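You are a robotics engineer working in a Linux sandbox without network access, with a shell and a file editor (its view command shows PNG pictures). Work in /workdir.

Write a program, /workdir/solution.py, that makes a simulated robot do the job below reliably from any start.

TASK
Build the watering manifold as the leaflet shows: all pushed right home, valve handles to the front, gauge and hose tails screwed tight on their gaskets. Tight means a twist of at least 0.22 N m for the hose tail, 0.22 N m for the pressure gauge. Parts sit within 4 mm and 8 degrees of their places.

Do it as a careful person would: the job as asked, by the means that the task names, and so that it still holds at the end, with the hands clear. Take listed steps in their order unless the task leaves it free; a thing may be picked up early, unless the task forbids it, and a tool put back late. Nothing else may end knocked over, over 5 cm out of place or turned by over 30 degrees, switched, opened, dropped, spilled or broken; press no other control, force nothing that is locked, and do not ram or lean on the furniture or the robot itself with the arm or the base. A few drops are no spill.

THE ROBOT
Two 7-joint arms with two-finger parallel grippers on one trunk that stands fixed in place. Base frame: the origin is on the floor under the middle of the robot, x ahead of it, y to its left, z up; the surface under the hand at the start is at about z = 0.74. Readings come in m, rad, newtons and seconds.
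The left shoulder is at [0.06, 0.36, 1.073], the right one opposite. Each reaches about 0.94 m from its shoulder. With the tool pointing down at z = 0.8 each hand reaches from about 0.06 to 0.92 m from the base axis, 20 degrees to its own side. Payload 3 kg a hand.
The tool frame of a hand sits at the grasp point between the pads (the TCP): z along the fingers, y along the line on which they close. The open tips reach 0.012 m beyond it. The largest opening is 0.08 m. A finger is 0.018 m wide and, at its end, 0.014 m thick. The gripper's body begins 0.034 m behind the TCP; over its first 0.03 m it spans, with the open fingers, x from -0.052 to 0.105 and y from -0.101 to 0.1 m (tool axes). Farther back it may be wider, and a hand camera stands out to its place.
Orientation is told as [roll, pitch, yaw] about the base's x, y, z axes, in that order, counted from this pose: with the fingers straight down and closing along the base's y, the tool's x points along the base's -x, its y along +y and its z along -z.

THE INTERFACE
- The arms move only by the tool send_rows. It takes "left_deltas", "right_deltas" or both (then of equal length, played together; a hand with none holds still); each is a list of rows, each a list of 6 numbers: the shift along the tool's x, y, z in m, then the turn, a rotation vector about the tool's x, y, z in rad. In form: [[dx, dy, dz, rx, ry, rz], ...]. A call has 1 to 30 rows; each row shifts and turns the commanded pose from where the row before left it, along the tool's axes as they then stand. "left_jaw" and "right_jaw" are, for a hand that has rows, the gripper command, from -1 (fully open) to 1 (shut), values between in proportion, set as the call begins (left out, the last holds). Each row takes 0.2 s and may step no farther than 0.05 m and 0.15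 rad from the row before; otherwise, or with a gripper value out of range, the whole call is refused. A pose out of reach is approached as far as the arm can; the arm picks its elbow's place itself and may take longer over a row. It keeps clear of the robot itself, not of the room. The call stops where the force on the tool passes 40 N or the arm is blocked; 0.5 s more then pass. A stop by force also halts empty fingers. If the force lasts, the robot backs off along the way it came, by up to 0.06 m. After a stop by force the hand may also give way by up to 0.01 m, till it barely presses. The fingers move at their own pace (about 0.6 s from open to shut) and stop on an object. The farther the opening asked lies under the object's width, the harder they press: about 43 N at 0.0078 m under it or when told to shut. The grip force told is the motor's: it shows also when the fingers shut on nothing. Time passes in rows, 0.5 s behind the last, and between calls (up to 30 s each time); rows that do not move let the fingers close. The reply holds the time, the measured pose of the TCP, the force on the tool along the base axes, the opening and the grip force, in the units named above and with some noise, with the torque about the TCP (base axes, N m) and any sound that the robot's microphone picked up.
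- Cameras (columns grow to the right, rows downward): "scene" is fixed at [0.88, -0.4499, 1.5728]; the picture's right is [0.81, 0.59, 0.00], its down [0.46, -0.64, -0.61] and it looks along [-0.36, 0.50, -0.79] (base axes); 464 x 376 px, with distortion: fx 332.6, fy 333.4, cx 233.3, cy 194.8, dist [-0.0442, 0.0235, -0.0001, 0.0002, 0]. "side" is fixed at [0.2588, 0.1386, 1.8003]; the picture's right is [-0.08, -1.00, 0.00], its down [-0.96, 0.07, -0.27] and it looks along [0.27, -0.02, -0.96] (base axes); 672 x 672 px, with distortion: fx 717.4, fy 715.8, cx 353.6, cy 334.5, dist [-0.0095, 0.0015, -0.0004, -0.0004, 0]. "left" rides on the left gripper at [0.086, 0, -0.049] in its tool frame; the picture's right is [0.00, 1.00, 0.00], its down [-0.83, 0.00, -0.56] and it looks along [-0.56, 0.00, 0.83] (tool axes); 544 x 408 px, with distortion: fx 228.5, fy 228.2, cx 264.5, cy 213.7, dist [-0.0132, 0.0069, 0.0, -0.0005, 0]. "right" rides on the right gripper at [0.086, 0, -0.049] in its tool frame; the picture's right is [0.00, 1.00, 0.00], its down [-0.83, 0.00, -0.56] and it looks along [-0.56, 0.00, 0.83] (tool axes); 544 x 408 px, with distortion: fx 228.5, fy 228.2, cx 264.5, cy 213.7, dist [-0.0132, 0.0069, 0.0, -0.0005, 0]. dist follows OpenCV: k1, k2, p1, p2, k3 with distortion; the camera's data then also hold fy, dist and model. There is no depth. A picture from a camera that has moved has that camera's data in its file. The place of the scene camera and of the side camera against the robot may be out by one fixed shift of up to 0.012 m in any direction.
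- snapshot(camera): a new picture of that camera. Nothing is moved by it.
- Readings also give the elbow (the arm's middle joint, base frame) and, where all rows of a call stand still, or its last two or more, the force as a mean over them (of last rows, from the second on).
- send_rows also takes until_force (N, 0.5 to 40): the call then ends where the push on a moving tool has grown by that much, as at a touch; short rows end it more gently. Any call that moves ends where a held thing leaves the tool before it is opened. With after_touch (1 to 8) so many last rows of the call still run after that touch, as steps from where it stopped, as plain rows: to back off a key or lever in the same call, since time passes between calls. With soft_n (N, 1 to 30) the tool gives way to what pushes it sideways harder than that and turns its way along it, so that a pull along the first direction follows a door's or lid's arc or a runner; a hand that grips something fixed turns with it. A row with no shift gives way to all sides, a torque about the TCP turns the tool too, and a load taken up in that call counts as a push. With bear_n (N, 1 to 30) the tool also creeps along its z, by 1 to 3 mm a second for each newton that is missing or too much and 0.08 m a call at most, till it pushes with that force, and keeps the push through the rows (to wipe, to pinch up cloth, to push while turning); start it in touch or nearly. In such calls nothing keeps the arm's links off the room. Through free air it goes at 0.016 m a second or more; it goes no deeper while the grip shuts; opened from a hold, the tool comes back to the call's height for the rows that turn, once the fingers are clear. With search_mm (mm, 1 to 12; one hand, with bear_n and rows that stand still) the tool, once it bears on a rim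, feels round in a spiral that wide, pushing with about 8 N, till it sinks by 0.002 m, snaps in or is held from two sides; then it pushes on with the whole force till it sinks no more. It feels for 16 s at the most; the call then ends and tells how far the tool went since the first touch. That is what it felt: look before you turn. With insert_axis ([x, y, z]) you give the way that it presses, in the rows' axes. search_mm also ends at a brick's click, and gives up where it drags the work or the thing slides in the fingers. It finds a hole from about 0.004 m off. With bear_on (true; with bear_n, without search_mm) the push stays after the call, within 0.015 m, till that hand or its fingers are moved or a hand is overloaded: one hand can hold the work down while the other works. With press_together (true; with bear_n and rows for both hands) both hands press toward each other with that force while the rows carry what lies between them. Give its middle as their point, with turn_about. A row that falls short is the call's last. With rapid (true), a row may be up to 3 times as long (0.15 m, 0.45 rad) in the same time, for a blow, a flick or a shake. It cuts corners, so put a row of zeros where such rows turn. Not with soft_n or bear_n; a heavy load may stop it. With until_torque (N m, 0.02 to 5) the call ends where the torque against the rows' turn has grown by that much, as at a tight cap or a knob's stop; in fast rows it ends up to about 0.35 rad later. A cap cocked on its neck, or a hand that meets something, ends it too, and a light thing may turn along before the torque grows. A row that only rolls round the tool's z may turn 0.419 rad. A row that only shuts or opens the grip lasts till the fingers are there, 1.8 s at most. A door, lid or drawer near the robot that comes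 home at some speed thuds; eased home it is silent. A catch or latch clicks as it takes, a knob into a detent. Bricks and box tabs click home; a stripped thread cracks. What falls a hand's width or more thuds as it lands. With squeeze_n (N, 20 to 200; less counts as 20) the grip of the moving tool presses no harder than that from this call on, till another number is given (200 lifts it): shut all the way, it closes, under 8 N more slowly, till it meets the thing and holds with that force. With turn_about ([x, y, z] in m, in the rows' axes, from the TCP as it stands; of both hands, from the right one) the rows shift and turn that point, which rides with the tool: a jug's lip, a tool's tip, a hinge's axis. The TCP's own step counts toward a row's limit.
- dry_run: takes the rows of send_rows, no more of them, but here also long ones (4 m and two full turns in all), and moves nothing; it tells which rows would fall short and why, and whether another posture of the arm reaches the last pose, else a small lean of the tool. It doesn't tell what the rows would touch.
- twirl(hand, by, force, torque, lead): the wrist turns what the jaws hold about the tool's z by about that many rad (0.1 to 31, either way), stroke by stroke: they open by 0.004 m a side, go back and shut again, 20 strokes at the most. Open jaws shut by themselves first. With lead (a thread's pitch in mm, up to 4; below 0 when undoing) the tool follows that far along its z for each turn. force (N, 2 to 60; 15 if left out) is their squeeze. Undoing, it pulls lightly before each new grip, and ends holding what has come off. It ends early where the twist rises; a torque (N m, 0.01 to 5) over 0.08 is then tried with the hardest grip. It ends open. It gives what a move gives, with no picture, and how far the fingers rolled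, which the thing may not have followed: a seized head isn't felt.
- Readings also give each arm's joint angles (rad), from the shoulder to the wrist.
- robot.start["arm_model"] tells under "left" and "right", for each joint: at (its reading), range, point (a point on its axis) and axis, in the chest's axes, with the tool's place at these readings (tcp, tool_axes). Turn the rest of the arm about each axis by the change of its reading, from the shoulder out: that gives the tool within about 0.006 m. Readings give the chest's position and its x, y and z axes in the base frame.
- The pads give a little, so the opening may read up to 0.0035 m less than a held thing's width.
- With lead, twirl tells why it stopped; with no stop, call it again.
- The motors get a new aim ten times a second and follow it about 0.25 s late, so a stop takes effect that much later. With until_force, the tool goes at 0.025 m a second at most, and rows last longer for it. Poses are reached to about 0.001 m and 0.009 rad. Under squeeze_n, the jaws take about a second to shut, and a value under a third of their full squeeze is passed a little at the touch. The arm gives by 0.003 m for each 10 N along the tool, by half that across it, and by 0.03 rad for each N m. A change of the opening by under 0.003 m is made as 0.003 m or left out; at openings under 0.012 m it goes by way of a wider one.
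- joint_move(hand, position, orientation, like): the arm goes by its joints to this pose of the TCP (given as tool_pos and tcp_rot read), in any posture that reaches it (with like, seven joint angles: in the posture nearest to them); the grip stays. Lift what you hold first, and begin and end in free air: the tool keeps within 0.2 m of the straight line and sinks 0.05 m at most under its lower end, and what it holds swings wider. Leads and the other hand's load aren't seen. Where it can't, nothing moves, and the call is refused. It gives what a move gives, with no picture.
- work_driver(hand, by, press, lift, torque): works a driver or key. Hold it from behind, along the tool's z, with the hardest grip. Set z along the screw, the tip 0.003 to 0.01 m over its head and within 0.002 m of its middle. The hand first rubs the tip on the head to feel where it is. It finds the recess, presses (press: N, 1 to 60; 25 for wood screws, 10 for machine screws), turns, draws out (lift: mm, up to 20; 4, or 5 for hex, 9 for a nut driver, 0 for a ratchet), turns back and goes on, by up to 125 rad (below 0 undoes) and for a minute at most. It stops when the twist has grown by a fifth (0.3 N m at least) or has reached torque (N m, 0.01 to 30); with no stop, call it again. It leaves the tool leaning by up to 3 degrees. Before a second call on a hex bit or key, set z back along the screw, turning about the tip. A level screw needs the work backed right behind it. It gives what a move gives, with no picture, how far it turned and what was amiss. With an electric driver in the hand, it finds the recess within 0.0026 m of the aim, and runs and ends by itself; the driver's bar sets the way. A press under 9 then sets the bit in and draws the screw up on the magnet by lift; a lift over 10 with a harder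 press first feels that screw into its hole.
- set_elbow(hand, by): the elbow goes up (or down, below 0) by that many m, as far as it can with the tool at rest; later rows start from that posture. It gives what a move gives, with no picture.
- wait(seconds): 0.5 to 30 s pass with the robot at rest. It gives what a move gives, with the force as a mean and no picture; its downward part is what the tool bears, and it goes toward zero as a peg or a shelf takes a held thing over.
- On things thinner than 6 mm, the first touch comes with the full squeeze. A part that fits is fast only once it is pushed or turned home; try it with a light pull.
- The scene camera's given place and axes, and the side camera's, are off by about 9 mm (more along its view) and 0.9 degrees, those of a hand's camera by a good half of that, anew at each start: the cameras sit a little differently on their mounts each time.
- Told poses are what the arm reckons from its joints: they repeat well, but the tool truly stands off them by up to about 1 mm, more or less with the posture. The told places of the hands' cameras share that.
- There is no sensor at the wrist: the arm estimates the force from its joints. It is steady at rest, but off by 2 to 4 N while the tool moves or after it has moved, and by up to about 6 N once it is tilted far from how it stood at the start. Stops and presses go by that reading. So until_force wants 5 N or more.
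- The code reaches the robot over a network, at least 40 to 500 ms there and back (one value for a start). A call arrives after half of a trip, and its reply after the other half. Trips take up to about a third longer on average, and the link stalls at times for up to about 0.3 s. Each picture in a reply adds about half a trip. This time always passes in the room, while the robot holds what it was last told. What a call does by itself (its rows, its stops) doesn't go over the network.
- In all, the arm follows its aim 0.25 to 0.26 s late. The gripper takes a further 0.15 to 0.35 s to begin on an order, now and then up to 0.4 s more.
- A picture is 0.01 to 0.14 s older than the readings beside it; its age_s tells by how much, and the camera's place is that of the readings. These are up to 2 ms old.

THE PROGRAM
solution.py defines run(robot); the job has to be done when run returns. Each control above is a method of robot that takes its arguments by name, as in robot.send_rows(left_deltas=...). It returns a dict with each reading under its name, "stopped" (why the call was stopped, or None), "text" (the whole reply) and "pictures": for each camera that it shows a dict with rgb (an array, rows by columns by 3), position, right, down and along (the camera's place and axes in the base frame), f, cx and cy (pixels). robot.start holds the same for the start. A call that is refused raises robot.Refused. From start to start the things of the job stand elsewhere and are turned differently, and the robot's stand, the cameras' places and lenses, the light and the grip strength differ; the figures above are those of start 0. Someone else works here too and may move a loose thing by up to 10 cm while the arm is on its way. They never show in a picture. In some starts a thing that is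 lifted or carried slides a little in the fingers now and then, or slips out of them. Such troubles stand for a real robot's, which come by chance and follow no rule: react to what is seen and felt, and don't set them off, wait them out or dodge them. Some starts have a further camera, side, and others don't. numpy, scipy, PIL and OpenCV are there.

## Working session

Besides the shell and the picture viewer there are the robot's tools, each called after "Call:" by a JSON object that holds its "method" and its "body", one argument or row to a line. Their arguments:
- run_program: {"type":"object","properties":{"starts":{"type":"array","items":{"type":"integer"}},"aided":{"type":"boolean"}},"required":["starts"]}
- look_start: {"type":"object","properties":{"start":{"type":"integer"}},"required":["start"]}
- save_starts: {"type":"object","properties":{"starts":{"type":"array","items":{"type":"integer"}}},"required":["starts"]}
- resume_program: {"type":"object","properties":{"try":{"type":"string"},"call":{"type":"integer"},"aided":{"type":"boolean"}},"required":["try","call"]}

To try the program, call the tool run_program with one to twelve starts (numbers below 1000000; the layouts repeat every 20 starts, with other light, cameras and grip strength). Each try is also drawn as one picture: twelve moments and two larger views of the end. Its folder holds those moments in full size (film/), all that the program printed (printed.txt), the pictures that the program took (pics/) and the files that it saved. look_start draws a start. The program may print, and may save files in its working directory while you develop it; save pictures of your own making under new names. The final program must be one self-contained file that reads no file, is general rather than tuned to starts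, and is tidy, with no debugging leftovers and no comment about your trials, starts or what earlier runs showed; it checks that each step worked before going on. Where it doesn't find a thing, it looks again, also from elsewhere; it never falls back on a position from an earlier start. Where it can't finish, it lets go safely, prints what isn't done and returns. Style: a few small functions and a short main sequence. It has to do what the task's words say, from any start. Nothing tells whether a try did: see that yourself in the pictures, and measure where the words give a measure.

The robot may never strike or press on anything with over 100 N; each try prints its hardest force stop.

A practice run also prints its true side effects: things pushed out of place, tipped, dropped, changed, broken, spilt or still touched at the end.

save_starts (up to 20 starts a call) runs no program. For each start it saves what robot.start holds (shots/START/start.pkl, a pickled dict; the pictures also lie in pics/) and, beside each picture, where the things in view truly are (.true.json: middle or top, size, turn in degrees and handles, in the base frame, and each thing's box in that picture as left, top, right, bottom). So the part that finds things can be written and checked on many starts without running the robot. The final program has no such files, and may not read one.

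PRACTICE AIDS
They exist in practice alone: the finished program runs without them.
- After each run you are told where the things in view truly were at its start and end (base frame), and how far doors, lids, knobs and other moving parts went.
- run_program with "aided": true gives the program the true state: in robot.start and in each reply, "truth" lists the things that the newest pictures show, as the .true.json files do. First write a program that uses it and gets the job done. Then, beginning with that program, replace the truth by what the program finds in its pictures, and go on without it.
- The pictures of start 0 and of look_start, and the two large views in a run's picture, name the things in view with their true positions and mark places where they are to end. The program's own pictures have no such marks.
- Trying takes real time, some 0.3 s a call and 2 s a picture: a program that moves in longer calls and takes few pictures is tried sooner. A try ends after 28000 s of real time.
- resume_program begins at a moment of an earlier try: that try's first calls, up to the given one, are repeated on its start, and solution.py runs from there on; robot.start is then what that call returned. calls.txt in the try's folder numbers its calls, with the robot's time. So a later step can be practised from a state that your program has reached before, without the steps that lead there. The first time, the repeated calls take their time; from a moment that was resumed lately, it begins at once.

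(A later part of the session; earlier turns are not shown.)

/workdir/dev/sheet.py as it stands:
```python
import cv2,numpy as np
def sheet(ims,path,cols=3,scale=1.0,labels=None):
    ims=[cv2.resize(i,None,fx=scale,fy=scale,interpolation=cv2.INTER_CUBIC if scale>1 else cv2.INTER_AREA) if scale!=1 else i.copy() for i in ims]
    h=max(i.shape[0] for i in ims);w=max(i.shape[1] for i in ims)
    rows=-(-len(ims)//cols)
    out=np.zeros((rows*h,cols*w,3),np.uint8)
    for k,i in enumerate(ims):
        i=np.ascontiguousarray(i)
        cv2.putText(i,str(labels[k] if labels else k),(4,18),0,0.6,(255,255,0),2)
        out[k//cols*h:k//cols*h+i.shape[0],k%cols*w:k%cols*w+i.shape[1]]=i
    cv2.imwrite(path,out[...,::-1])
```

```bash
cd /workdir && ls /tmp/src_041 && grep -n "def pinch" -A22 /tmp/src_041/i_work.py; cat /tmp/sub.py; cat dev/lib.py; ls runs | tail -30; grep -n "#104[0-9] \|#103[0-9] " runs/043_start11/full.txt | cut -c1-260
```

```text
a_head.py
b_shapes.py
c_view.py
d_arm.py
e_find.py
f_bench.py
g_plan.py
h_look.py
i_work.py
j_main.py
23:def pinch(arm, pose):
24-    """Holds a rubber ring so lightly that it stays round. The jaws close unevenly, so that takes some tries."""
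25-    arm.settle(pose)
26-    if pose.pos[2] < TABLE + 0.018:
27-        arm.try_move(pose.moved(-UP * 0.006), 0.002, until_force=6)
28-        pose = pose.moved(UP * (arm.pose.pos[2] - pose.pos[2] + 0.0004))
29-    width = 0.0345
30-    for attempt in range(45):
31-        arm.move(pose @ frame(yaw=deg(2) * (attempt % 4)), opening=0.04)
32-        arm.jaws(width)
33-        forces, ease = [arm.read('grip_force')], attempt / 45
34-        while len(forces) < 3 and 0.6 - 0.3 * ease < np.mean(forces) < 2.5 + ease:
35-            arm.call('wait', seconds=0.5)
36-            forces.append(arm.read('grip_force'))
37-        if 0.6 - 0.3 * ease < np.mean(forces) < 2.5 + ease:
38-            return
39-        width += 0.0002 if np.mean(forces) > 2 else -0.00012
40-    raise Trouble('the gasket could not be held lightly')
41-
42-
43-def let_go(arm):
44-    """Opens the fingers and lifts them off the part."""
45-    arm.jaws(min(arm.read('width') + PLAY, OPEN))
def sub(f,a,b,n=1):
    s=open(f).read(); assert s.count(a)>=1,(f,a); assert n==0 or s.count(a)==n,(f,a,s.count(a)); open(f,'w').write(s.replace(a,b))
def between(f,a,b,new):
    s=open(f).read(); i=s.index(a); j=s.index(b,i) if b else len(s); open(f,'w').write(s[:i]+new+s[j:])
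import glob,pickle,sys,time
sys.path.insert(0,'/workdir/dev')
from sheet import sheet
for f in sorted(glob.glob('/workdir/src/*.py')): exec(compile(open(f).read(),f,'exec'))
np.set_printoptions(precision=4,suppress=True,linewidth=220)
CAMT=Pose(np.array([0.086,0,-0.049]),np.array([[0,1,0],[-0.829,0,-0.559],[-0.559,0,0.829]]).T)
def mkview(l,cams,opening=0.08):
    v=View(l['pic'],cams[l['cam']],None,l.get('opening',l.get('read',{}).get(l['cam']+'_width',opening))); v.tool=v.told@CAMT.inverse(); v.tag=l['tag']; v.cam=l['cam']; return v
def overlay(v,items,k=4,half=70,centre=None):
    c=v.project(items[0][1]@items[0][0].inside.mean(0)) if centre is None else centre; c=np.round(c).astype(int); hx,hy=half if isinstance(half,tuple) else (half,half)
    M=np.array([[k,0,-(c[0]-hx)*k],[0,k,-(c[1]-hy)*k]],float); im=cv2.warpAffine(v.picture['rgb'],M,(2*hx*k,2*hy*k),flags=cv2.INTER_CUBIC)
    im=np.clip(im*(130/max(np.percentile(im,80),1)),0,255).astype(np.uint8)
    for sh,pose in items:
        P,_=sh.contour(pose.inverse()@v.pose.pos); P=pose@P; P=P[v.shows(P)]
        for u in (v.project(P)-c+[hx,hy])*k: cv2.circle(im,(int(round(u[0])),int(round(u[1]))),1,(255,0,255),-1)
    return im
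NAMES={'white riser':'riser','red outlet valve':'red valve','blue outlet valve':'blue valve','yellow outlet valve':'yellow valve','threaded adaptor':'adaptor','grey stop end':'stop end','hose tail':'hose tail','black gasket':'gasket','pressure gauge':'gauge'}
def load(k):
    d=pickle.load(open(glob.glob(f'/workdir/runs/02[34]_start{k}/log.pkl')[0],'rb')); cams={'left':Camera(),'right':Camera()}; V=[]
    for l in d['log']:
        v=View(l['pic'],cams[l['cam']],Pose(*l['pose']),l['opening']); v.tag=l['tag']; v.cam=l['cam']; V.append(v)
    return V,cams,d['truth']
def loadcal(k):
    V,cams,T=load(k); c=pickle.load(open(f'/workdir/dev/cal/{k}.pkl','rb'))
    for n in cams: cams[n].mount=c['mount'][n]; cams[n].green=c['green'][n]
    return V,cams,T,Thing('manifold',Pose(*c['M'])),Thing('peg strip',Pose(*c['S']))
def truth_things(T):
    out=[]
    for t in T:
        if t['name'] not in NAMES or 'gasket' in t['name'] or t['tilt']>20: continue
        n=NAMES[t['name']]; c=t['centre']; p=frame(c[0],c[1],TABLE,deg(t['yaw']-90))
        if 'valve' in n: p=p.moved(-0.0105*p.rot[:,0])
        out.append(Thing(n,p))
    return out
def first_hit(shape,eye,pts):
    d=unit(pts-eye); r=np.linalg.norm(pts-eye,axis=1); s=np.arange(-0.07,0.002,0.001)
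    P=pts[:,None]+d[:,None]*s[:,None]; D=np.array([p.distance(P) for p in shape.pieces]); hit=(D.min(0)<=0).argmax(1)
    return D[:,np.arange(len(pts)),hit].argmin(0)
def edge_stats(samples,reach=2.5):
    """samples: (view, shape, pose). Prints for each circle/side of the model how far the picture's edge lies off, in mm."""
    from collections import defaultdict
    D=defaultdict(list)
    for v,sh,pose in samples:
        P,Dr=sh.contour(pose.inverse()@v.pose.pos); ok=v.shows(pose@P); P,Dr=P[ok],Dr[ok]
        if len(P)<5: continue
        f,n,w=v.edges_near(pose@P,Dr@pose.rot.T,reach); u=v.project(pose@P); miss=((f-u)*n).sum(1)
        pc=np.argmin([np.abs(p.distance(P))+1*(np.min(np.linalg.norm(p.edges()[None,:,:3]-P[:,None],axis=-1),1)>1e-6) for p in sh.pieces],0)
        for j in set(pc):
            m=pc==j; p=sh.pieces[j]
            if isinstance(p,Slab):
                er=np.where(np.abs(Dr[m][:,:1])>0.5,np.sign(P[m][:,1:2])*Y,np.sign(P[m][:,:1])*X); ez=np.tile(UP,(m.sum(),1)); keys=[('slab','end' if abs(d[0])>0.5 else 'side%+d'%np.sign(q[0])) for d,q in zip(Dr[m],P[m])]
            else:
                L=p.place.inverse()@P[m]; er=unit(L*[1,1,0])@p.place.rot.T; ez=np.tile(p.place.axis,(m.sum(),1)); side=np.abs(Dr[m]@p.place.axis)>0.1
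                keys=[(p.colour,'side' if s else 'ring',round(np.hypot(*l[:2])*1000,1 if not s else 0),round(l[2]*1000,1) if not s else round(l[2]*1000/(6 if sh is not SHAPES['manifold'] else 40))*(6 if sh is not SHAPES['manifold'] else 40)) for l,s in zip(L,side)]
            J=[((v.project(pose@(P[m]+e*0.001))-u[m])*n[m]).sum(1) for e in(er,ez)]
            for k,a,b,c,d in zip(keys,J[0],J[1],miss[m],w[m]): D[k].append((a,b,c,d))
    for k in sorted(D,key=lambda k:(k[0],k[-1],k[1])):
        a=np.array(D[k]); w=a[:,3].copy(); x=np.zeros(2); A=a[:,:2] if k[1] == 'ring' or k[0]=='slab' else a[:,:2]*[1,0]
        for _ in range(6):
            ww=w/(1+((A@x-a[:,2])/0.7)**2); x=np.linalg.solve(A.T@(A*ww[:,None])+0.5*np.eye(2),A.T@(ww*a[:,2]))
        print('  %-40s n %5d strength %.2f hit %.2f  dr %+.2f dz %+.2f'%(' '.join(map(str,k)),len(a),w.mean(),np.mean(w*(np.abs(A@x-a[:,2])<0.8)),*x))
def loaddet(k): return [Thing(n,Pose(p,r)) for n,p,r in pickle.load(open(f'/workdir/dev/cal/det{k}.pkl','rb'))]
def loadlog(d):
    L=pickle.load(open(f'/workdir/runs/{d}/log.pkl','rb')); V=[]
    for l in L:
        c=Camera(); c.mount,c.green=l['mount'],l['green']
        if c.green is None: c.green=[m['green'] for m in L if m['cam']==l['cam'] and m['green'] is not None][0]
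        v=View(dict(l['pic'],rgb=cv2.imdecode(l['png'],1)),c,Pose(*l['pose']),l['opening']); v.tag,v.cam,v.truth,v.fits=l['tag'],l['cam'],l['truth'],[Thing(n,Pose(p,r)) for n,p,r in l['fits']]; V.append(v)
    return V
class FakeRobot:
    Refused=Exception
    def __init__(s,k): s.start=pickle.load(open(f'/workdir/shots/{k}/start.pkl','rb'))
def loadstate(d,step):
    k=int(d.split('start')[1])%20; s=pickle.load(open(f'/workdir/runs/{d}/state{step:02d}.pkl','rb')); r=FakeRobot(k); r.start['arm_model']=s['model']; b=Bench(r)
    b.fixtures=[Thing(n,Pose(p,q)) for n,p,q in s['fix']]; b.parts=[Thing(n,Pose(p,q),f,f) for n,p,q,f in s['parts']]; b.clutter,b.spots=s['clutter'],s['spots']
    for a,(m,g) in zip(b.arms,s['cams']): a.camera.mount,a.camera.green=m,g
    return b
031_start0
032_start0
033_start0
034_start0
035_start0
036_start0
037_start0
038_start0
039_start1
039_start2
040_start1
040_start2
040_start3
040_start4
041_start10
041_start11
041_start3
041_start5
041_start6
041_start7
041_start8
041_start9
042_start0
042_start11
042_start7
042_start9
043_start1
043_start11
043_start4
043_start8
166:2070 #1031     held w 0.0338 f 1.1
167:2076 #1035   v223 misplacement red valve met 0.57 [0.1 0.1 0. ] true [0.607, 0.243, 0.879] y-90 t0
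168:2086 #1045     send_rows left [618.6 243.2 925.6] F [-0.6, 0.4, 0.2] w 0.0332 stopped in row 5 (left hand): the force on the tool passed its limit at 40 N (the readings are from after the stop) {'heard': 'thud, thud'}
170:2087 #1046     send_rows left [618.4 243.5 960.2] F [0.1, 0.7, -0.2] w 0.0332  {'heard': 'thud, thud, thud'}
```

```bash
cd /workdir && grep -l "left the tool" runs/*/full.txt | head -50; grep -h "left the tool" runs/0[0-3]*/full.txt runs/04[0-1]*/full.txt | cut -c1-220 | head -60
```

```text
runs/040_start1/full.txt
runs/040_start2/full.txt
runs/040_start4/full.txt
runs/041_start11/full.txt
runs/041_start6/full.txt
runs/041_start9/full.txt
runs/042_start0/full.txt
runs/042_start11/full.txt
runs/042_start7/full.txt
runs/042_start9/full.txt
runs/043_start1/full.txt
runs/043_start11/full.txt
runs/043_start4/full.txt
runs/043_start8/full.txt
 466 #280     send_rows left [452.7 350.6 993.6] F [0.6, 0.6, 0.1] w 0.0 stopped in row 5 (left hand): the held thing left the tool {'heard': 'thud'}
fitting the yellow valve: the left hand did not get there: stopped in row 5 (left hand): the held thing left the tool; the commanded pose is now the measured one
 103 #52     send_rows right [ 575.8 -330.9  899.8] F [3.0, -0.9, -1.2] w 0.0154 stopped in row 3 (right hand): the held thing left the tool 
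fitting the stop end: the right hand did not get there: stopped in row 3 (right hand): the held thing left the tool; the commanded pose is now the measured one
 104 #52     send_rows left [728.8  31.7 791.1] F [0.9, 1.4, 0.1] w 0.0 stopped in row 1 (left hand): the held thing left the tool 
fitting the stop end: the left hand did not get there: stopped in row 1 (left hand): the held thing left the tool; the commanded pose is now the measured one
 165 #73     send_rows left [642.5 507.  900.2] F [0.3, 0.1, 1.2] w 0.0 stopped in row 3 (left hand): the held thing left the tool 
fitting the riser: the left hand did not get there: stopped in row 3 (left hand): the held thing left the tool; the commanded pose is now the measured one
 766 #373     send_rows left [503.5  53.8 763.5] F [-0.5, 0.2, -1.0] w 0.0333 stopped in row 1 (left hand): the held thing left the tool 
 121 #54     send_rows right [496.6 156.  817.2] F [-0.5, 2.2, 1.4] w 0.0028 stopped in row 3 (right hand): the held thing left the tool 
fitting the stop end: the right hand did not get there: stopped in row 3 (right hand): the held thing left the tool; the commanded pose is now the measured one
 430 #228     send_rows left [737.1 198.6 944.2] F [0.4, 0.8, -0.2] w 0.0 stopped in row 4 (left hand): the held thing left the tool 
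fitting the red valve: the left hand did not get there: stopped in row 4 (left hand): the held thing left the tool; the commanded pose is now the measured one
 889 #435     send_rows right [559.9   6.3 763.8] F [0.4, -0.5, 0.7] w 0.0332 stopped in row 1 (right hand): the held thing left the tool 
 906 #446     send_rows right [560.    6.4 767.4] F [1.3, -0.8, 1.2] w 0.0333 stopped in row 4 (right hand): the held thing left the tool 
```

```bash
cd /workdir && for d in runs/03[5-9]* runs/04*; do grep -H -B3 "left the tool" $d/full.txt | grep -E "left the tool|push_on|screw_on|lay_gasket|shift_aside" | grep -v "^.*:fitting" | grep -v DROP | sed -E 's/runs\///; s/full.txt//; s/stopped in //; s/ +/ /g; s/the held thing left the tool/LEFT/; s/cost.*yaws//' | cut -c1-170; done | grep -v 043_ | head -70; sed -n 150,175p runs/043_start11/full.txt | cut -c1-230
```

```text
040_start1/- 453 #270 push_on yellow valve left  -154 -29 [451.7 350.8 740. ] -> [668.1 102.9 841. ]
040_start1/: 466 #280 send_rows left [452.7 350.6 993.6] F [0.6, 0.6, 0.1] w 0.0 row 5 (left hand): LEFT {'heard': 'thud'}
040_start2/- 74 #43 shift_aside gauge right  0 59 [ 576.3 -330.9 740. ] -> [331.9 40. 741. ]
040_start2/: 103 #52 send_rows right [ 575.8 -330.9 899.8] F [3.0, -0.9, -1.2] w 0.0154 row 3 (right hand): LEFT 
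040_start4/- 76 #43 shift_aside stop end left  29 -60 [729.4 30.4 740. ] -> [ 407. -283.7 741. ]
040_start4/: 104 #52 send_rows left [728.8 31.7 791.1] F [0.9, 1.4, 0.1] w 0.0 row 1 (left hand): LEFT 
041_start11/- 144 #63 push_on riser left  15 -14 [642.7 507.5 740. ] -> [617.4 243.4 795. ]
041_start11/: 165 #73 send_rows left [642.5 507. 900.2] F [0.3, 0.1, 1.2] w 0.0 row 3 (left hand): LEFT 
041_start11/- 694 #335 lay_gasket gasket left  -58 -14 [503.6 53.9 760.7] -> [617.4 243.4 905. ]
041_start11/: 766 #373 send_rows left [503.5 53.8 763.5] F [-0.5, 0.2, -1.0] w 0.0333 row 1 (left hand): LEFT 
041_start6/- 79 #43 shift_aside gauge right  0 45 [ 589.4 -308.4 740. ] -> [495.9 156. 741. ]
041_start6/: 121 #54 send_rows right [496.6 156. 817.2] F [-0.5, 2.2, 1.4] w 0.0028 row 3 (right hand): LEFT 
041_start6/- 415 #219 push_on red valve left  -10 -30 [737.7 198.5 740. ] -> [619.2 142.1 841. ]
041_start6/: 430 #228 send_rows left [737.1 198.6 944.2] F [0.4, 0.8, -0.2] w 0.0 row 4 (left hand): LEFT 
041_start9/- 841 #405 lay_gasket gasket right  4 60 [559.8 4.9 760.7] -> [ 668.1 -142.5 879. ]
041_start9/: 889 #435 send_rows right [559.9 6.3 763.8] F [0.4, -0.5, 0.7] w 0.0332 row 1 (right hand): LEFT 
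041_start9/: 906 #446 send_rows right [560. 6.4 767.4] F [1.3, -0.8, 1.2] w 0.0333 row 4 (right hand): LEFT 
042_start0/: 504 #411 send_rows left [513.1 115.2 772.9] F [0.2, -0.4, -1.8] w 0.0332 row 3 (left hand): LEFT 
042_start0/: 553 #456 send_rows left [507.1 50.3 763.8] F [1.0, -0.7, -0.9] w 0.0332 row 1 (left hand): LEFT 
042_start0/: 696 #581 send_rows left [507.8 50.5 763.8] F [-0.5, 0.6, -0.9] w 0.0332 row 1 (left hand): LEFT 
042_start0/: 717 #591 send_rows left [508.4 50.4 767.6] F [0.3, 0.5, -2.2] w 0.0338 row 4 (left hand): LEFT 
042_start0/: 970 #804 send_rows right [502.5 -13.1 763.2] F [1.2, -0.4, -0.3] w 0.0332 row 1 (right hand): LEFT 
042_start11/: 276 #175 send_rows left [500.1 184. 763.8] F [0.7, -0.5, 0.4] w 0.0335 row 1 (left hand): LEFT 
042_start11/: 293 #185 send_rows left [500.3 184.8 769. ] F [0.5, 0.7, -0.8] w 0.034 row 4 (left hand): LEFT 
042_start11/: 601 #408 send_rows left [502.9 121.1 768.9] F [0.1, 1.4, -1.1] w 0.0338 row 4 (left hand): LEFT 
042_start11/: 648 #446 send_rows left [502.7 121.8 772.8] F [-0.2, 0.3, -1.1] w 0.034 row 4 (left hand): LEFT 
042_start11/: 797 #562 send_rows left [503.6 57.3 771.5] F [-1.3, -0.5, -1.0] w 0.0335 row 4 (left hand): LEFT 
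042_start11/: 842 #592 send_rows left [504.5 56.9 773.9] F [0.4, -0.7, -1.3] w 0.0337 row 4 (left hand): LEFT 
042_start11/:1052 #748 send_rows right [506.3 -9.4 769. ] F [-1.4, -0.2, -0.1] w 0.0337 row 5 (right hand): LEFT 
042_start7/: 132 #67 send_rows left [466.7 57.2 767.2] F [-1.9, 0.9, -0.5] w 0.0333 row 1 (left hand): LEFT 
042_start7/: 311 #198 send_rows left [466.5 56.5 767.2] F [-0.5, 0.7, -1.4] w 0.0335 row 1 (left hand): LEFT 
042_start7/: 488 #324 send_rows right [465.3 -6.8 770.6] F [0.6, 0.8, -1.0] w 0.034 row 4 (right hand): LEFT 
042_start7/: 580 #391 send_rows right [465.1 -5.3 768.1] F [2.2, -0.5, -1.6] w 0.0335 row 4 (right hand): LEFT 
042_start7/: 642 #439 send_rows right [465.6 -4.3 770.4] F [0.6, -0.7, -2.3] w 0.0338 row 4 (right hand): LEFT 
042_start7/: 907 #623 send_rows right [464. -66.7 767.2] F [0.8, -1.4, -1.2] w 0.0335 row 3 (right hand): LEFT 
042_start7/:1098 #771 send_rows right [ 462.6 -130.3 767.5] F [0.3, 0.3, -3.0] w 0.0335 row 1 (right hand): LEFT 
042_start7/:1214 #861 send_rows right [ 462.5 -128.8 768.2] F [0.4, -0.9, -1.9] w 0.0333 row 4 (right hand): LEFT 
042_start7/:1265 #899 send_rows right [ 463.9 -127.8 771.2] F [1.1, -0.9, -2.4] w 0.0335 row 4 (right hand): LEFT 
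042_start9/: 239 #132 send_rows left [551.7 135.5 771.9] F [0.5, -2.3, 0.3] w 0.0335 row 3 (left hand): LEFT 
042_start9/: 384 #232 send_rows left [556.7 69.6 763.7] F [1.1, -1.8, -0.3] w 0.0332 row 1 (left hand): LEFT 
042_start9/: 401 #240 send_rows left [556.2 70.1 767.6] F [1.0, -1.5, -0.7] w 0.0337 row 3 (left hand): LEFT 
042_start9/: 444 #269 send_rows left [555.6 69.2 767.1] F [0.2, -1.0, -0.4] w 0.0439 row 1 (left hand): LEFT 
042_start9/: 514 #313 send_rows left [556.4 70. 773.5] F [0.9, -1.0, -0.7] w 0.0337 row 4 (left hand): LEFT 
042_start9/: 575 #356 send_rows left [556.9 70.2 767.4] F [-0.2, -1.5, -1.1] w 0.0338 row 3 (left hand): LEFT 
042_start9/: 659 #412 send_rows left [556.1 69.7 771.5] F [0.4, -0.6, -0.9] w 0.0335 row 4 (left hand): LEFT 
042_start9/: 709 #444 send_rows left [556.3 69.9 773.4] F [0.6, -0.9, 0.1] w 0.0337 row 3 (left hand): LEFT 
042_start9/: 784 #489 send_rows right [561.7 5.3 763.6] F [-0.4, -1.5, 1.6] w 0.0333 row 1 (right hand): LEFT 
042_start9/: 791 #494 send_rows right [560.5 5.2 764. ] F [0.8, -0.7, 0.3] w 0.0333 row 1 (right hand): LEFT 
042_start9/: 991 #621 send_rows right [561.6 6.8 768.6] F [0.2, -0.4, 1.1] w 0.0338 row 4 (right hand): LEFT 
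042_start9/:1224 #775 send_rows right [566.8 -56. 774.8] F [0.7, -0.3, 0.5] w 0.0335 row 4 (right hand): LEFT 
1508 #694   v206 take adaptor met 0.65 [ 460.9 -200.2  740. ] d [-0.5 -0.3  0. ] [0. 0. 0.] true [0.46, -0.199, 0.765] y44 t0
1516 #699     held w 0.0367 f 34.0
1522 #703   v208 held adaptor [ 0.3 -0.1  0.1 -0. ] 0.61 [ 0.2 -0.1  0.1  0.1] 0.63  true-nominal(tool) [ 0.6  0.5 -0.3] t0 F33.4
1522 #703   v208 misplacement riser met 0.63 [ 1.  -2.2 -0. ] true [0.618, -0.043, 0.83] y-83 t0
1530 #707     send_rows right [618.8 -43.2 868.8] F [-1.2, 1.8, 2.2] w 0.0367 UNTIL 
1532 #707     let go gap -0.1 push_on
1536 #710   v209 confirm adaptor SEEN met 0.71 like 0.44 d [-0.  0. -0.] [0.1 0.2 0. ] true [0.618, -0.043, 0.866] y60 t0
1536 #710 STEP 8 gasket
1536 #710 lay_gasket gasket left pinch  tilt 0>0 cost 1.7 tilts 0 0 yaws -30 15 [497.9 140.4 760.7] -> [617.8 243.4 905. ]
1550 #714   v210 take gasket met 0.67 [498.1 140.4 760.7] d [0.2 0.  0. ] [0. 0. 0.] true [0.498, 0.139, 0.761] y-90 t0
fitting the gasket: the gasket could not be held lightly
1820 #884   v211 misplacement red valve met 0.70 [0.1 0.3 0. ] true [0.607, 0.243, 0.879] y-90 t0
1870 #916 survey 16 ['hose tail [421.9  91.  756.8] t112 true [0.426, 0.09, 0.754] y21 t112', 'hose tail [552.9 -87.  756.8] t112 true [0.55, -0.089, 0.755] y-12 t113'] v212
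1870 #916 lay_gasket gasket left pinch  tilt 0>0 cost 1.7 tilts 0 0 yaws -30 15 [498.  140.5 760.7] -> [617.8 243.4 905. ]
1903 #920   v222 take gasket met 0.80 [497.9 141.1 760.7] d [-0.1  0.7  0. ] [0. 0. 0.] true [0.497, 0.14, 0.761] y-90 t0
1973 #971     send_rows left [497.6 141.2 765.8] F [-0.7, 1.1, 0.2] w 0.0332 stopped in row 1 (left hand): the held thing left the tool 
2070 #1031     held w 0.0338 f 1.1
2076 #1035   v223 misplacement red valve met 0.57 [0.1 0.1 0. ] true [0.607, 0.243, 0.879] y-90 t0
2086 #1045     send_rows left [618.6 243.2 925.6] F [-0.6, 0.4, 0.2] w 0.0332 stopped in row 5 (left hand): the force on the tool passed its limit at 40 N (the readings are from after the stop) {'heard': 'thud, thud'}
fitting the gasket: the left hand did not get there: stopped in row 5 (left hand): the force on the tool passed its limit at 40 N (the readings are from after the stop); the commanded pose is now the measured one
2087 #1046     send_rows left [618.4 243.5 960.2] F [0.1, 0.7, -0.2] w 0.0332  {'heard': 'thud, thud, thud'}
2097 #1050     let go gap -144.0 put_down
2112 #1061   v224 misplacement red valve met 0.49 [-0.4  0.2  0. ] true [0.613, 0.233, 0.879] y-27 t0
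2115 #1064     send_rows left [617.2 243.8 914.7] F [-0.7, 1.6, 1.5] w 0.0292 UNTIL 
2157 #1087 survey 15 ['hose tail [422.3  90.7 756.8] t112 true [0.426, 0.09, 0.754] y21 t112', 'hose tail [553.1 -87.  756.8] t112 true [0.55, -0.089, 0.755] y-12 t113'] v225
2157 #1087 lay_gasket gasket left pinch  tilt 0>0 cost 1.7 tilts 0 0 yaws -30 15 [498.3 205.5 760.7] -> [617.8 243.4 905. ]grep: runs/035_start0/full.txt: No such file or directory
grep: runs/036_start0/full.txt: No such file or directory
grep: runs/037_start0/full.txt: No such file or directory
grep: runs/038_start0/full.txt: No such file or directory
```

```bash
cd /workdir && ls -lt dev | head -50; for f in dev/ring*.py; do echo "== $f"; cat $f | cut -c1-220; done | head -220
```

```text
total 44476
-rwxr-xr-x 1 agent agent      490 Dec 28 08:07 ev.sh
-rw-r--r-- 1 agent agent     6863 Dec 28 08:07 hook.py
-rw-r--r-- 1 agent agent     2051 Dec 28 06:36 drop.py
-rw-r--r-- 1 agent agent     1882 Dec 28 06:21 t_plan2.py
-rw-r--r-- 1 agent agent     5791 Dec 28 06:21 lib.py
-rw-r--r-- 1 agent agent     2737 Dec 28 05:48 ring6.py
-rw-r--r-- 1 agent agent     2388 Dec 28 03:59 exp_lay.py
-rwxr-xr-x 1 agent agent      552 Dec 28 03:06 resume.sh
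drwxr-xr-x 2 agent agent     4096 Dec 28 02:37 cal
-rw-r--r-- 1 agent agent      909 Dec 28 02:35 t_plan.py
-rw-r--r-- 1 agent agent      404 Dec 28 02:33 t_map.py
-rw-r--r-- 1 agent agent     1289 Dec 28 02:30 hold1.py
-rw-r--r-- 1 agent agent     1150 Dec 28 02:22 t_det.py
-rwxr-xr-x 1 agent agent      215 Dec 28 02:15 par.sh
-rw-r--r-- 1 agent agent     1231 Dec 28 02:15 t_cal.py
-rw-r--r-- 1 agent agent 18605882 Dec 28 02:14 paint.pkl
-rw-r--r-- 1 agent agent     1764 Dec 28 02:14 t_paint.py
-rwxr-xr-x 1 agent agent      206 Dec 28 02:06 build.sh
-rw-r--r-- 1 agent agent     1884 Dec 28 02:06 collect2.py
-rw-r--r-- 1 agent agent      572 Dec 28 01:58 stat2.py
-rw-r--r-- 1 agent agent     1289 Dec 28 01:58 stat1.py
-rw-r--r-- 1 agent agent     2824 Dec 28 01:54 collect.py
-rw-r--r-- 1 agent agent     1341 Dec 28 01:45 tw2.py
-rw-r--r-- 1 agent agent      956 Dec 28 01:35 ring5.py
-rw-r--r-- 1 agent agent     1800 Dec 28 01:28 tw1.py
-rw-r--r-- 1 agent agent     1651 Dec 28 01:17 ring4.py
-rw-r--r-- 1 agent agent      328 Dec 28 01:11 res3.py
-rw-r--r-- 1 agent agent     1794 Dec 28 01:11 ring3.py
-rw-r--r-- 1 agent agent     2085 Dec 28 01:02 ring2.py
-rw-r--r-- 1 agent agent      268 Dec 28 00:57 pics.sh
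-rw-r--r-- 1 agent agent     1150 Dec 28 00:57 ringtest.py
-rw-r--r-- 1 agent agent      223 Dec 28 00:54 pr.sh
-rw-r--r-- 1 agent agent     2573 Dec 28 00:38 base1.py
-rw-r--r-- 1 agent agent      664 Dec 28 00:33 meas2.py
-rw-r--r-- 1 agent agent  8008637 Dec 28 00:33 hand0.pkl
-rw-r--r-- 1 agent agent     2211 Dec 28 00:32 meas.py
-rw-r--r-- 1 agent agent      293 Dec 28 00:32 mount0.pkl
-rw-r--r-- 1 agent agent     2242 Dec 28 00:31 cal0.py
-rw-r--r-- 1 agent agent     1628 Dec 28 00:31 geo.py
-rw-r--r-- 1 agent agent 18751903 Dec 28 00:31 geo0.pkl
-rw-r--r-- 1 agent agent      617 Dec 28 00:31 sheet.py
-rw-r--r-- 1 agent agent     1528 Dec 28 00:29 base0.py
== dev/ring2.py
def run(robot):
    L=Arm(robot,'left');A=Arm(robot,'right'); Arm.last=robot.wait(seconds=0.5)
    A.go([0.45,-0.35,1.05])
    def rings(cam='side'): return [t for t in robot.snapshot(camera=cam)['truth'] if 'gasket' in t['name']]
    L.go([0.45,0.4,1.05])
    G=sorted([t['centre'][:2] for t in rings()],key=lambda c:-c[1]); yaw=np.arctan2(G[0][1]-G[3][1],G[0][0]-G[3][0])-np.pi/2
    def rel(tag):
        r=L.snap(tag); T=[t for t in r['truth'] if 'gasket' in t['name']]
        if not T: return tag+' none',None
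        t=min(T,key=lambda t:np.linalg.norm(np.array(t['centre'])-L.p)); d=np.array(t['centre'])-L.p
        return '%s d=%s tilt %d sz %s w %.4f F %.1f %s|'%(tag,np.round(d*1000).astype(int),t['tilt'],np.round(np.array(t['size'][:2])*1000).astype(int),Arm.last['left_width'],Arm.last['left_grip_force'],'STOP' if Arm.las
    k=0;R=rot(yaw)
    for test in TESTS:
        while k<4:
            L.go(np.r_[G[k],0.86],R,jaw=0.044)
            T=[t for t in rings('left') if np.linalg.norm(np.array(t['centre'][:2])-G[k])<0.015 and t['centre'][2]<0.7615 and t['centre'][2]>0.76 and t['tilt']<3]
            if T: break
            k+=1
        if k==4: break
        z,w,rows,w2,step=test[:5]
        c=np.r_[T[0]['centre'][:2],z]
        L.go(c+UP*0.02,R); L.go(c,R,step=0.005); L.go(c,R)
        L.jaw(w); out=[str(test),rel('shut')[0]]
        L.send([[0,0,-d,0,0,0] for d in rows],**(test[5] if len(test)>5 else {})); s,d=rel('up'); out.append(s)
        if d is not None and np.linalg.norm(d)<0.02 and L.p[2]+d[2]>0.765:
            if w2: L.jaw(w2); out.append(rel('w2')[0])
            L.go(c+UP*0.2,step=step); out.append(rel('hi')[0])
            L.go(c+UP*0.2+[0.1,0,0],rot(yaw+0.5),step=step); L.go(c+UP*0.05,R,step=step); s,d=rel('back'); out.append(s)
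            if d is not None and np.linalg.norm(d)<0.02:
                q=np.r_[c[:2],0.7625]-d; L.go(q+UP*0.01,R,step=0.01); L.go(q,R,step=0.004)
                L.jaw(0.044); out.append(rel('rel')[0])
        print(k,' '.join(out))
        L.jaw(0.044); L.go(c+UP*0.1)
    save()
== dev/ring3.py
def run(robot):
    rng=np.random.default_rng(int(abs(robot.start['left_tool_pos'][0])*1e4)+SEED)
    L=Arm(robot,'left');A=Arm(robot,'right'); Arm.last=robot.wait(seconds=0.5)
    A.go([0.45,-0.35,1.05])
    def rings(cam='left'): return [t for t in robot.snapshot(camera=cam)['truth'] if 'gasket' in t['name']]
    L.go([0.45,0.1,1.0])
    G=sorted([t['centre'][:2] for t in rings()],key=lambda c:-c[1]); yaw=np.arctan2(G[0][1]-G[3][1],G[0][0]-G[3][0])-np.pi/2
    def rel():
        T=rings()
        if not T: return np.ones(3),0
        t=min(T,key=lambda t:np.linalg.norm(np.array(t['centre'])-L.p)); return np.array(t['centre'])-L.p,t['tilt']
    k=0;R=rot(yaw); res=[]
    for n in range(N):
        while k<4:
            L.go(np.r_[G[k],0.79 if n and k==k0 else 0.9],R,jaw=0.044)
            T=[t for t in rings('left') if np.linalg.norm(np.array(t['centre'][:2])-G[k])<0.015 and t['centre'][2]<0.7615 and t['centre'][2]>0.76 and t['tilt']<3]
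            if T: break
            k+=1; L.go(np.r_[L.p[:2],0.9])
        if k==4: break
        k0=k
        z=rng.choice(ZS); w=rng.choice(WS)
        c=np.r_[T[0]['centre'][:2],z]
        L.go(c+UP*0.02,R); L.go(c,R,step=0.007); L.go(c,R)
        L.jaw(w); o=dict(z=z,w=w,F0=Arm.last['left_grip_force'],w0=Arm.last['left_width'],d0=rel()[0][2])
        if o['F0']<6:
            L.send([[0,0,-0.005,0,0,0]]*3); d,t=rel(); o.update(d1=d[2],F1=Arm.last['left_grip_force'],t1=t)
            if L.p[2]+d[2]>0.765:
                L.go(c+UP*0.06); L.go(c+UP*0.06+[0.0,0,0],rot(yaw+0.4)); Arm.last=robot.wait(seconds=4); L.go(c+UP*0.02,R); d,t=rel(); o.update(d2=d[2],F2=Arm.last['left_grip_force'],t2=t)
                L.go(c+UP*0.002,R,step=0.005,until_force=6)
        res.append(o); L.jaw(0.044)
    pickle.dump(res,open('res.pkl','wb'))
== dev/ring4.py
def run(robot):
    L=Arm(robot,'left');A=Arm(robot,'right'); Arm.last=robot.wait(seconds=0.5)
    A.go([0.45,-0.35,1.05])
    def rings(cam='left'): return [t for t in robot.snapshot(camera=cam)['truth'] if 'gasket' in t['name']]
    L.go([0.45,0.1,1.0])
    G=sorted([t['centre'][:2] for t in rings()],key=lambda c:-c[1]); yaw=np.arctan2(G[0][1]-G[3][1],G[0][0]-G[3][0])-np.pi/2
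    def rel(tag=''):
        T=[t for t in L.snap(tag)['truth'] if 'gasket' in t['name']]
        t=min(T,key=lambda t:np.linalg.norm(np.array(t['centre'])-L.p)); return '%s d %s t%d y%d w %.4f F %.1f'%(tag,np.round(1000*(np.array(t['centre'])-L.p)).astype(int),t['tilt'],t['yaw'],Arm.last['left_width'],Arm.la
    c=np.r_[G[2],0.765]; L.go(c+UP*0.1,rot(yaw),jaw=0.044); L.go(c+UP*0.02); L.go(c,step=0.005)
    for a in np.arange(-20,21,4):
        L.go(c,rot(yaw+np.radians(a))); o=[]
        for i in range(3):
            L.jaw(0.0315); o.append((Arm.last['left_width'],Arm.last['left_grip_force'])); L.jaw(0.040)
        print(a,o)
    L.go(c+UP*0.1,rot(yaw),jaw=0.044)
    for k,kw in [(1,dict(w=0)),(2,dict(w=0.02)),(3,dict(w=0,squeeze_n=20)),(0,dict(w=0.026))]:
        c=np.r_[G[k],0.763]; L.go(c+UP*0.1,rot(yaw),jaw=0.044); L.go(c+UP*0.02); L.go(c,step=0.005); L.go(c)
        for i in range(8):
            L.jaw(0.0334)
            if 0.4<Arm.last['left_grip_force']<2.5: break
            L.jaw(0.040)
        L.send([[0,0,-0.005,0,0,0]]*3); a=rel('up')
        L.jaw(**kw); b=rel('sq'); Arm.last=robot.wait(seconds=3); print(kw,a,'|',b,'|',rel('wait'))
        L.jaw(0.044,squeeze_n=200); print(rel('open')); L.go(c+UP*0.1)
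    save()
== dev/ring5.py
def run(robot):
    L=Arm(robot,'left');A=Arm(robot,'right'); Arm.last=robot.wait(seconds=0.5)
    A.go(A.p+UP*0.05); A.go([0.45,-0.3,1.05],rot(0))
    c=np.array([0.512,0.116,0.765]); R=rot(np.radians(-4))
    def ser(w,n=5):
        t0=Arm.last['t']; L.jaw(w); o=[]; dt=Arm.last['t']-t0; st=Arm.last['stopped']
        for i in range(n):
            o.append('%.1f/%.1f'%(Arm.last['left_width']*1000,Arm.last['left_grip_force'])); Arm.last=robot.wait(seconds=0.5)
        print('%.2f'%(w*1000),'dt %.1f'%dt,' '.join(o),'STOP' if st else '')
        L.jaw(0.040)
    L.go([0.5,c[1],1.0],R,jaw=0.044)
    for w in (0.0336,0.0335,0.0334,0.0333,0.0332): ser(w)
    L.go(c+UP*0.02,R); L.go(c,R,step=0.006); L.go(c,R)
    for w in (0.034,0.0338,0.0336,0.0335,0.0334,0.0333,0.0332,0.0331,0.033,0.0332,0.0334,0.0336,0.0338,0.034,0.032,0.032,0.0331,0.0331,0.032,0.0336,0.0336,0.032,0.034,0.031,0.0325,0.0325,0.0,0.0336,0.0336): ser(w)
    print(Arm.last['text'])
== dev/ring6.py
def tr(pos):
    T=[t for t in G['truth'] if t['name']=='black gasket']; t=min(T,key=lambda t:np.linalg.norm(np.array(t['centre'])-pos)); return np.array(t['centre']),t['yaw'],t['tilt']
def main(robot):
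    bench=Bench(robot); G['bench']=bench; survey(bench); rng=np.random.default_rng(int(bench.fixtures[1].pose.yaw*1e5)%1000)
    rings=bench.loose('gasket')
    for trial in range(24):
        ring=rings[trial//6]; arm=bench.arms[int(ring.pose.pos[1]<0.03)]; h=(0.003,0.0065,0.009)[trial%3]
        try:
            yaw=bench.fixtures[1].pose.yaw+deg(30)*rng.integers(-1,2)
            if trial%6==0: travel(bench,arm,hand(ring.pose.pos+UP*0.06,yaw),0.05)
            else: arm.move(hand(ring.pose.pos+UP*0.06,yaw),opening=0.05)
            _locate(ring,arm.look()); c0,y0,t0=tr(ring.pose.pos)
            pose=hand(ring.pose.pos+UP*h,yaw); arm.move(pose.moved(UP*0.02)); arm.move(pose,0.005); arm.settle(pose)
            width=0.0343; L=[]; f0=arm.read('wrist_force')
            for attempt in range(30):
                j=(0,3,-3)[attempt%3]
                arm.move(pose@frame(yaw=deg(j)),opening=0.04); arm.jaws(width); F=[arm.read('grip_force')]
                while len(F)<3 and 0.6<np.mean(F)<3.3: arm.call('wait',seconds=0.5); F.append(arm.read('grip_force'))
                L.append('%d:%.1f>%.1f/%.1f'%(j,width*1000-30,arm.read('width')*1000-30,np.mean(F)))
                if 0.6<np.mean(F)<3.3: break
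                width+=0.0002 if np.mean(F)>2 else -0.00012
            lat=(arm.read('wrist_force')-f0)@pose.rot
            ok=arm.follow([arm.aim.moved(UP*l) for l in (0.001,0.002,0.004,0.006,0.009,0.014,0.02)]); arm.try_move(pose.moved(UP*0.02))
            F=[]
            for _ in range(3): arm.call('wait',seconds=0.5); F.append(arm.read('grip_force'))
            arm.look(); c1,y1,t1=tr(arm.pose.pos); d1=(c1-arm.pose.pos+UP*h)@pose.rot
            for s in (X*0.0,UP*0.05,UP*0.02): arm.try_move(pose.moved(UP*0.02+s))
            arm.try_move(pose.moved(UP*0.02)); arm.call('wait',seconds=6)
            arm.look(); c2,y2,t2=tr(arm.pose.pos); d2=(c2-arm.pose.pos+UP*h)@pose.rot
            print('SAY h%.0f'%(h*1000),'dy%d'%((np.degrees(yaw)-y0+15)%30-15),'off',((c0-pose.pos)@pose.rot*1000)[:2],'lat%.1f'%lat[1],'F%.1f w%.1f'%(np.mean(F),arm.read('width')*1000),d1*1000,d2*1000,'t%d'%t2,'n%d'%len(
            print('   all',' '.join(L))
            if abs(d2[2])<0.008:
                arm.settle(pose.moved(-pose.rot@d2+(c0-ring.pose.pos)*0+UP*0.008)); arm.try_move(pose.moved(-pose.rot@d2+UP*0.001),0.002)
            arm.jaws(0.05); arm.move(pose.moved(UP*0.04))
        except Trouble as t:
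            print('SAY trouble',t); arm.jaws(0.05); arm.try_move(arm.aim.moved(UP*0.04))
== dev/ringtest.py
def run(robot):
    L=Arm(robot,'left');A=Arm(robot,'right'); Arm.last=robot.wait(seconds=0.5)
    A.go([0.45,-0.35,1.05])
    def rings(): return [t for t in robot.snapshot(camera='side')['truth'] if 'gasket' in t['name']]
    L.go([0.45,0.4,1.05])
    G=sorted([t['centre'][:2] for t in rings()],key=lambda c:-c[1]); yaw=np.arctan2(G[0][1]-G[3][1],G[0][0]-G[3][0])-np.pi/2
    for k,test in enumerate(TESTS):
        z,w,rows=test[:3]
        t=min(rings(),key=lambda t:np.linalg.norm(np.array(t['centre'][:2])-G[k]))
        c=np.r_[t['centre'][:2],z]; R=rot(yaw)
        L.go(c+UP*0.1,R,jaw=0.044); L.go(c+UP*0.02,R,fine=True); L.go(c,R,step=0.005,fine=True); 
        L.jaw(w); L.show('ring',z,w); L.snap('closed');L.truth('gasket',c)
        L.send([[0,0,-d,0,0,0] for d in rows],**(test[3] if len(test)>3 else {})); L.show('up'); L.snap('up'); t=L.truth('gasket',c)[0]
        if t['centre'][2]<0.765: L.jaw(0.044); L.go(c+UP*0.1); continue
        L.go(c+UP*0.2); L.go([0.33,0.2+0.05*k,0.9],rot(1.0)); L.go([0.33,0.2+0.05*k,0.86],rot(0)); L.snap('carried'); L.show('carried'); L.truth('gasket',L.p); L.jaw(0.044); L.go(L.p+UP*0.1)
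    save()
```

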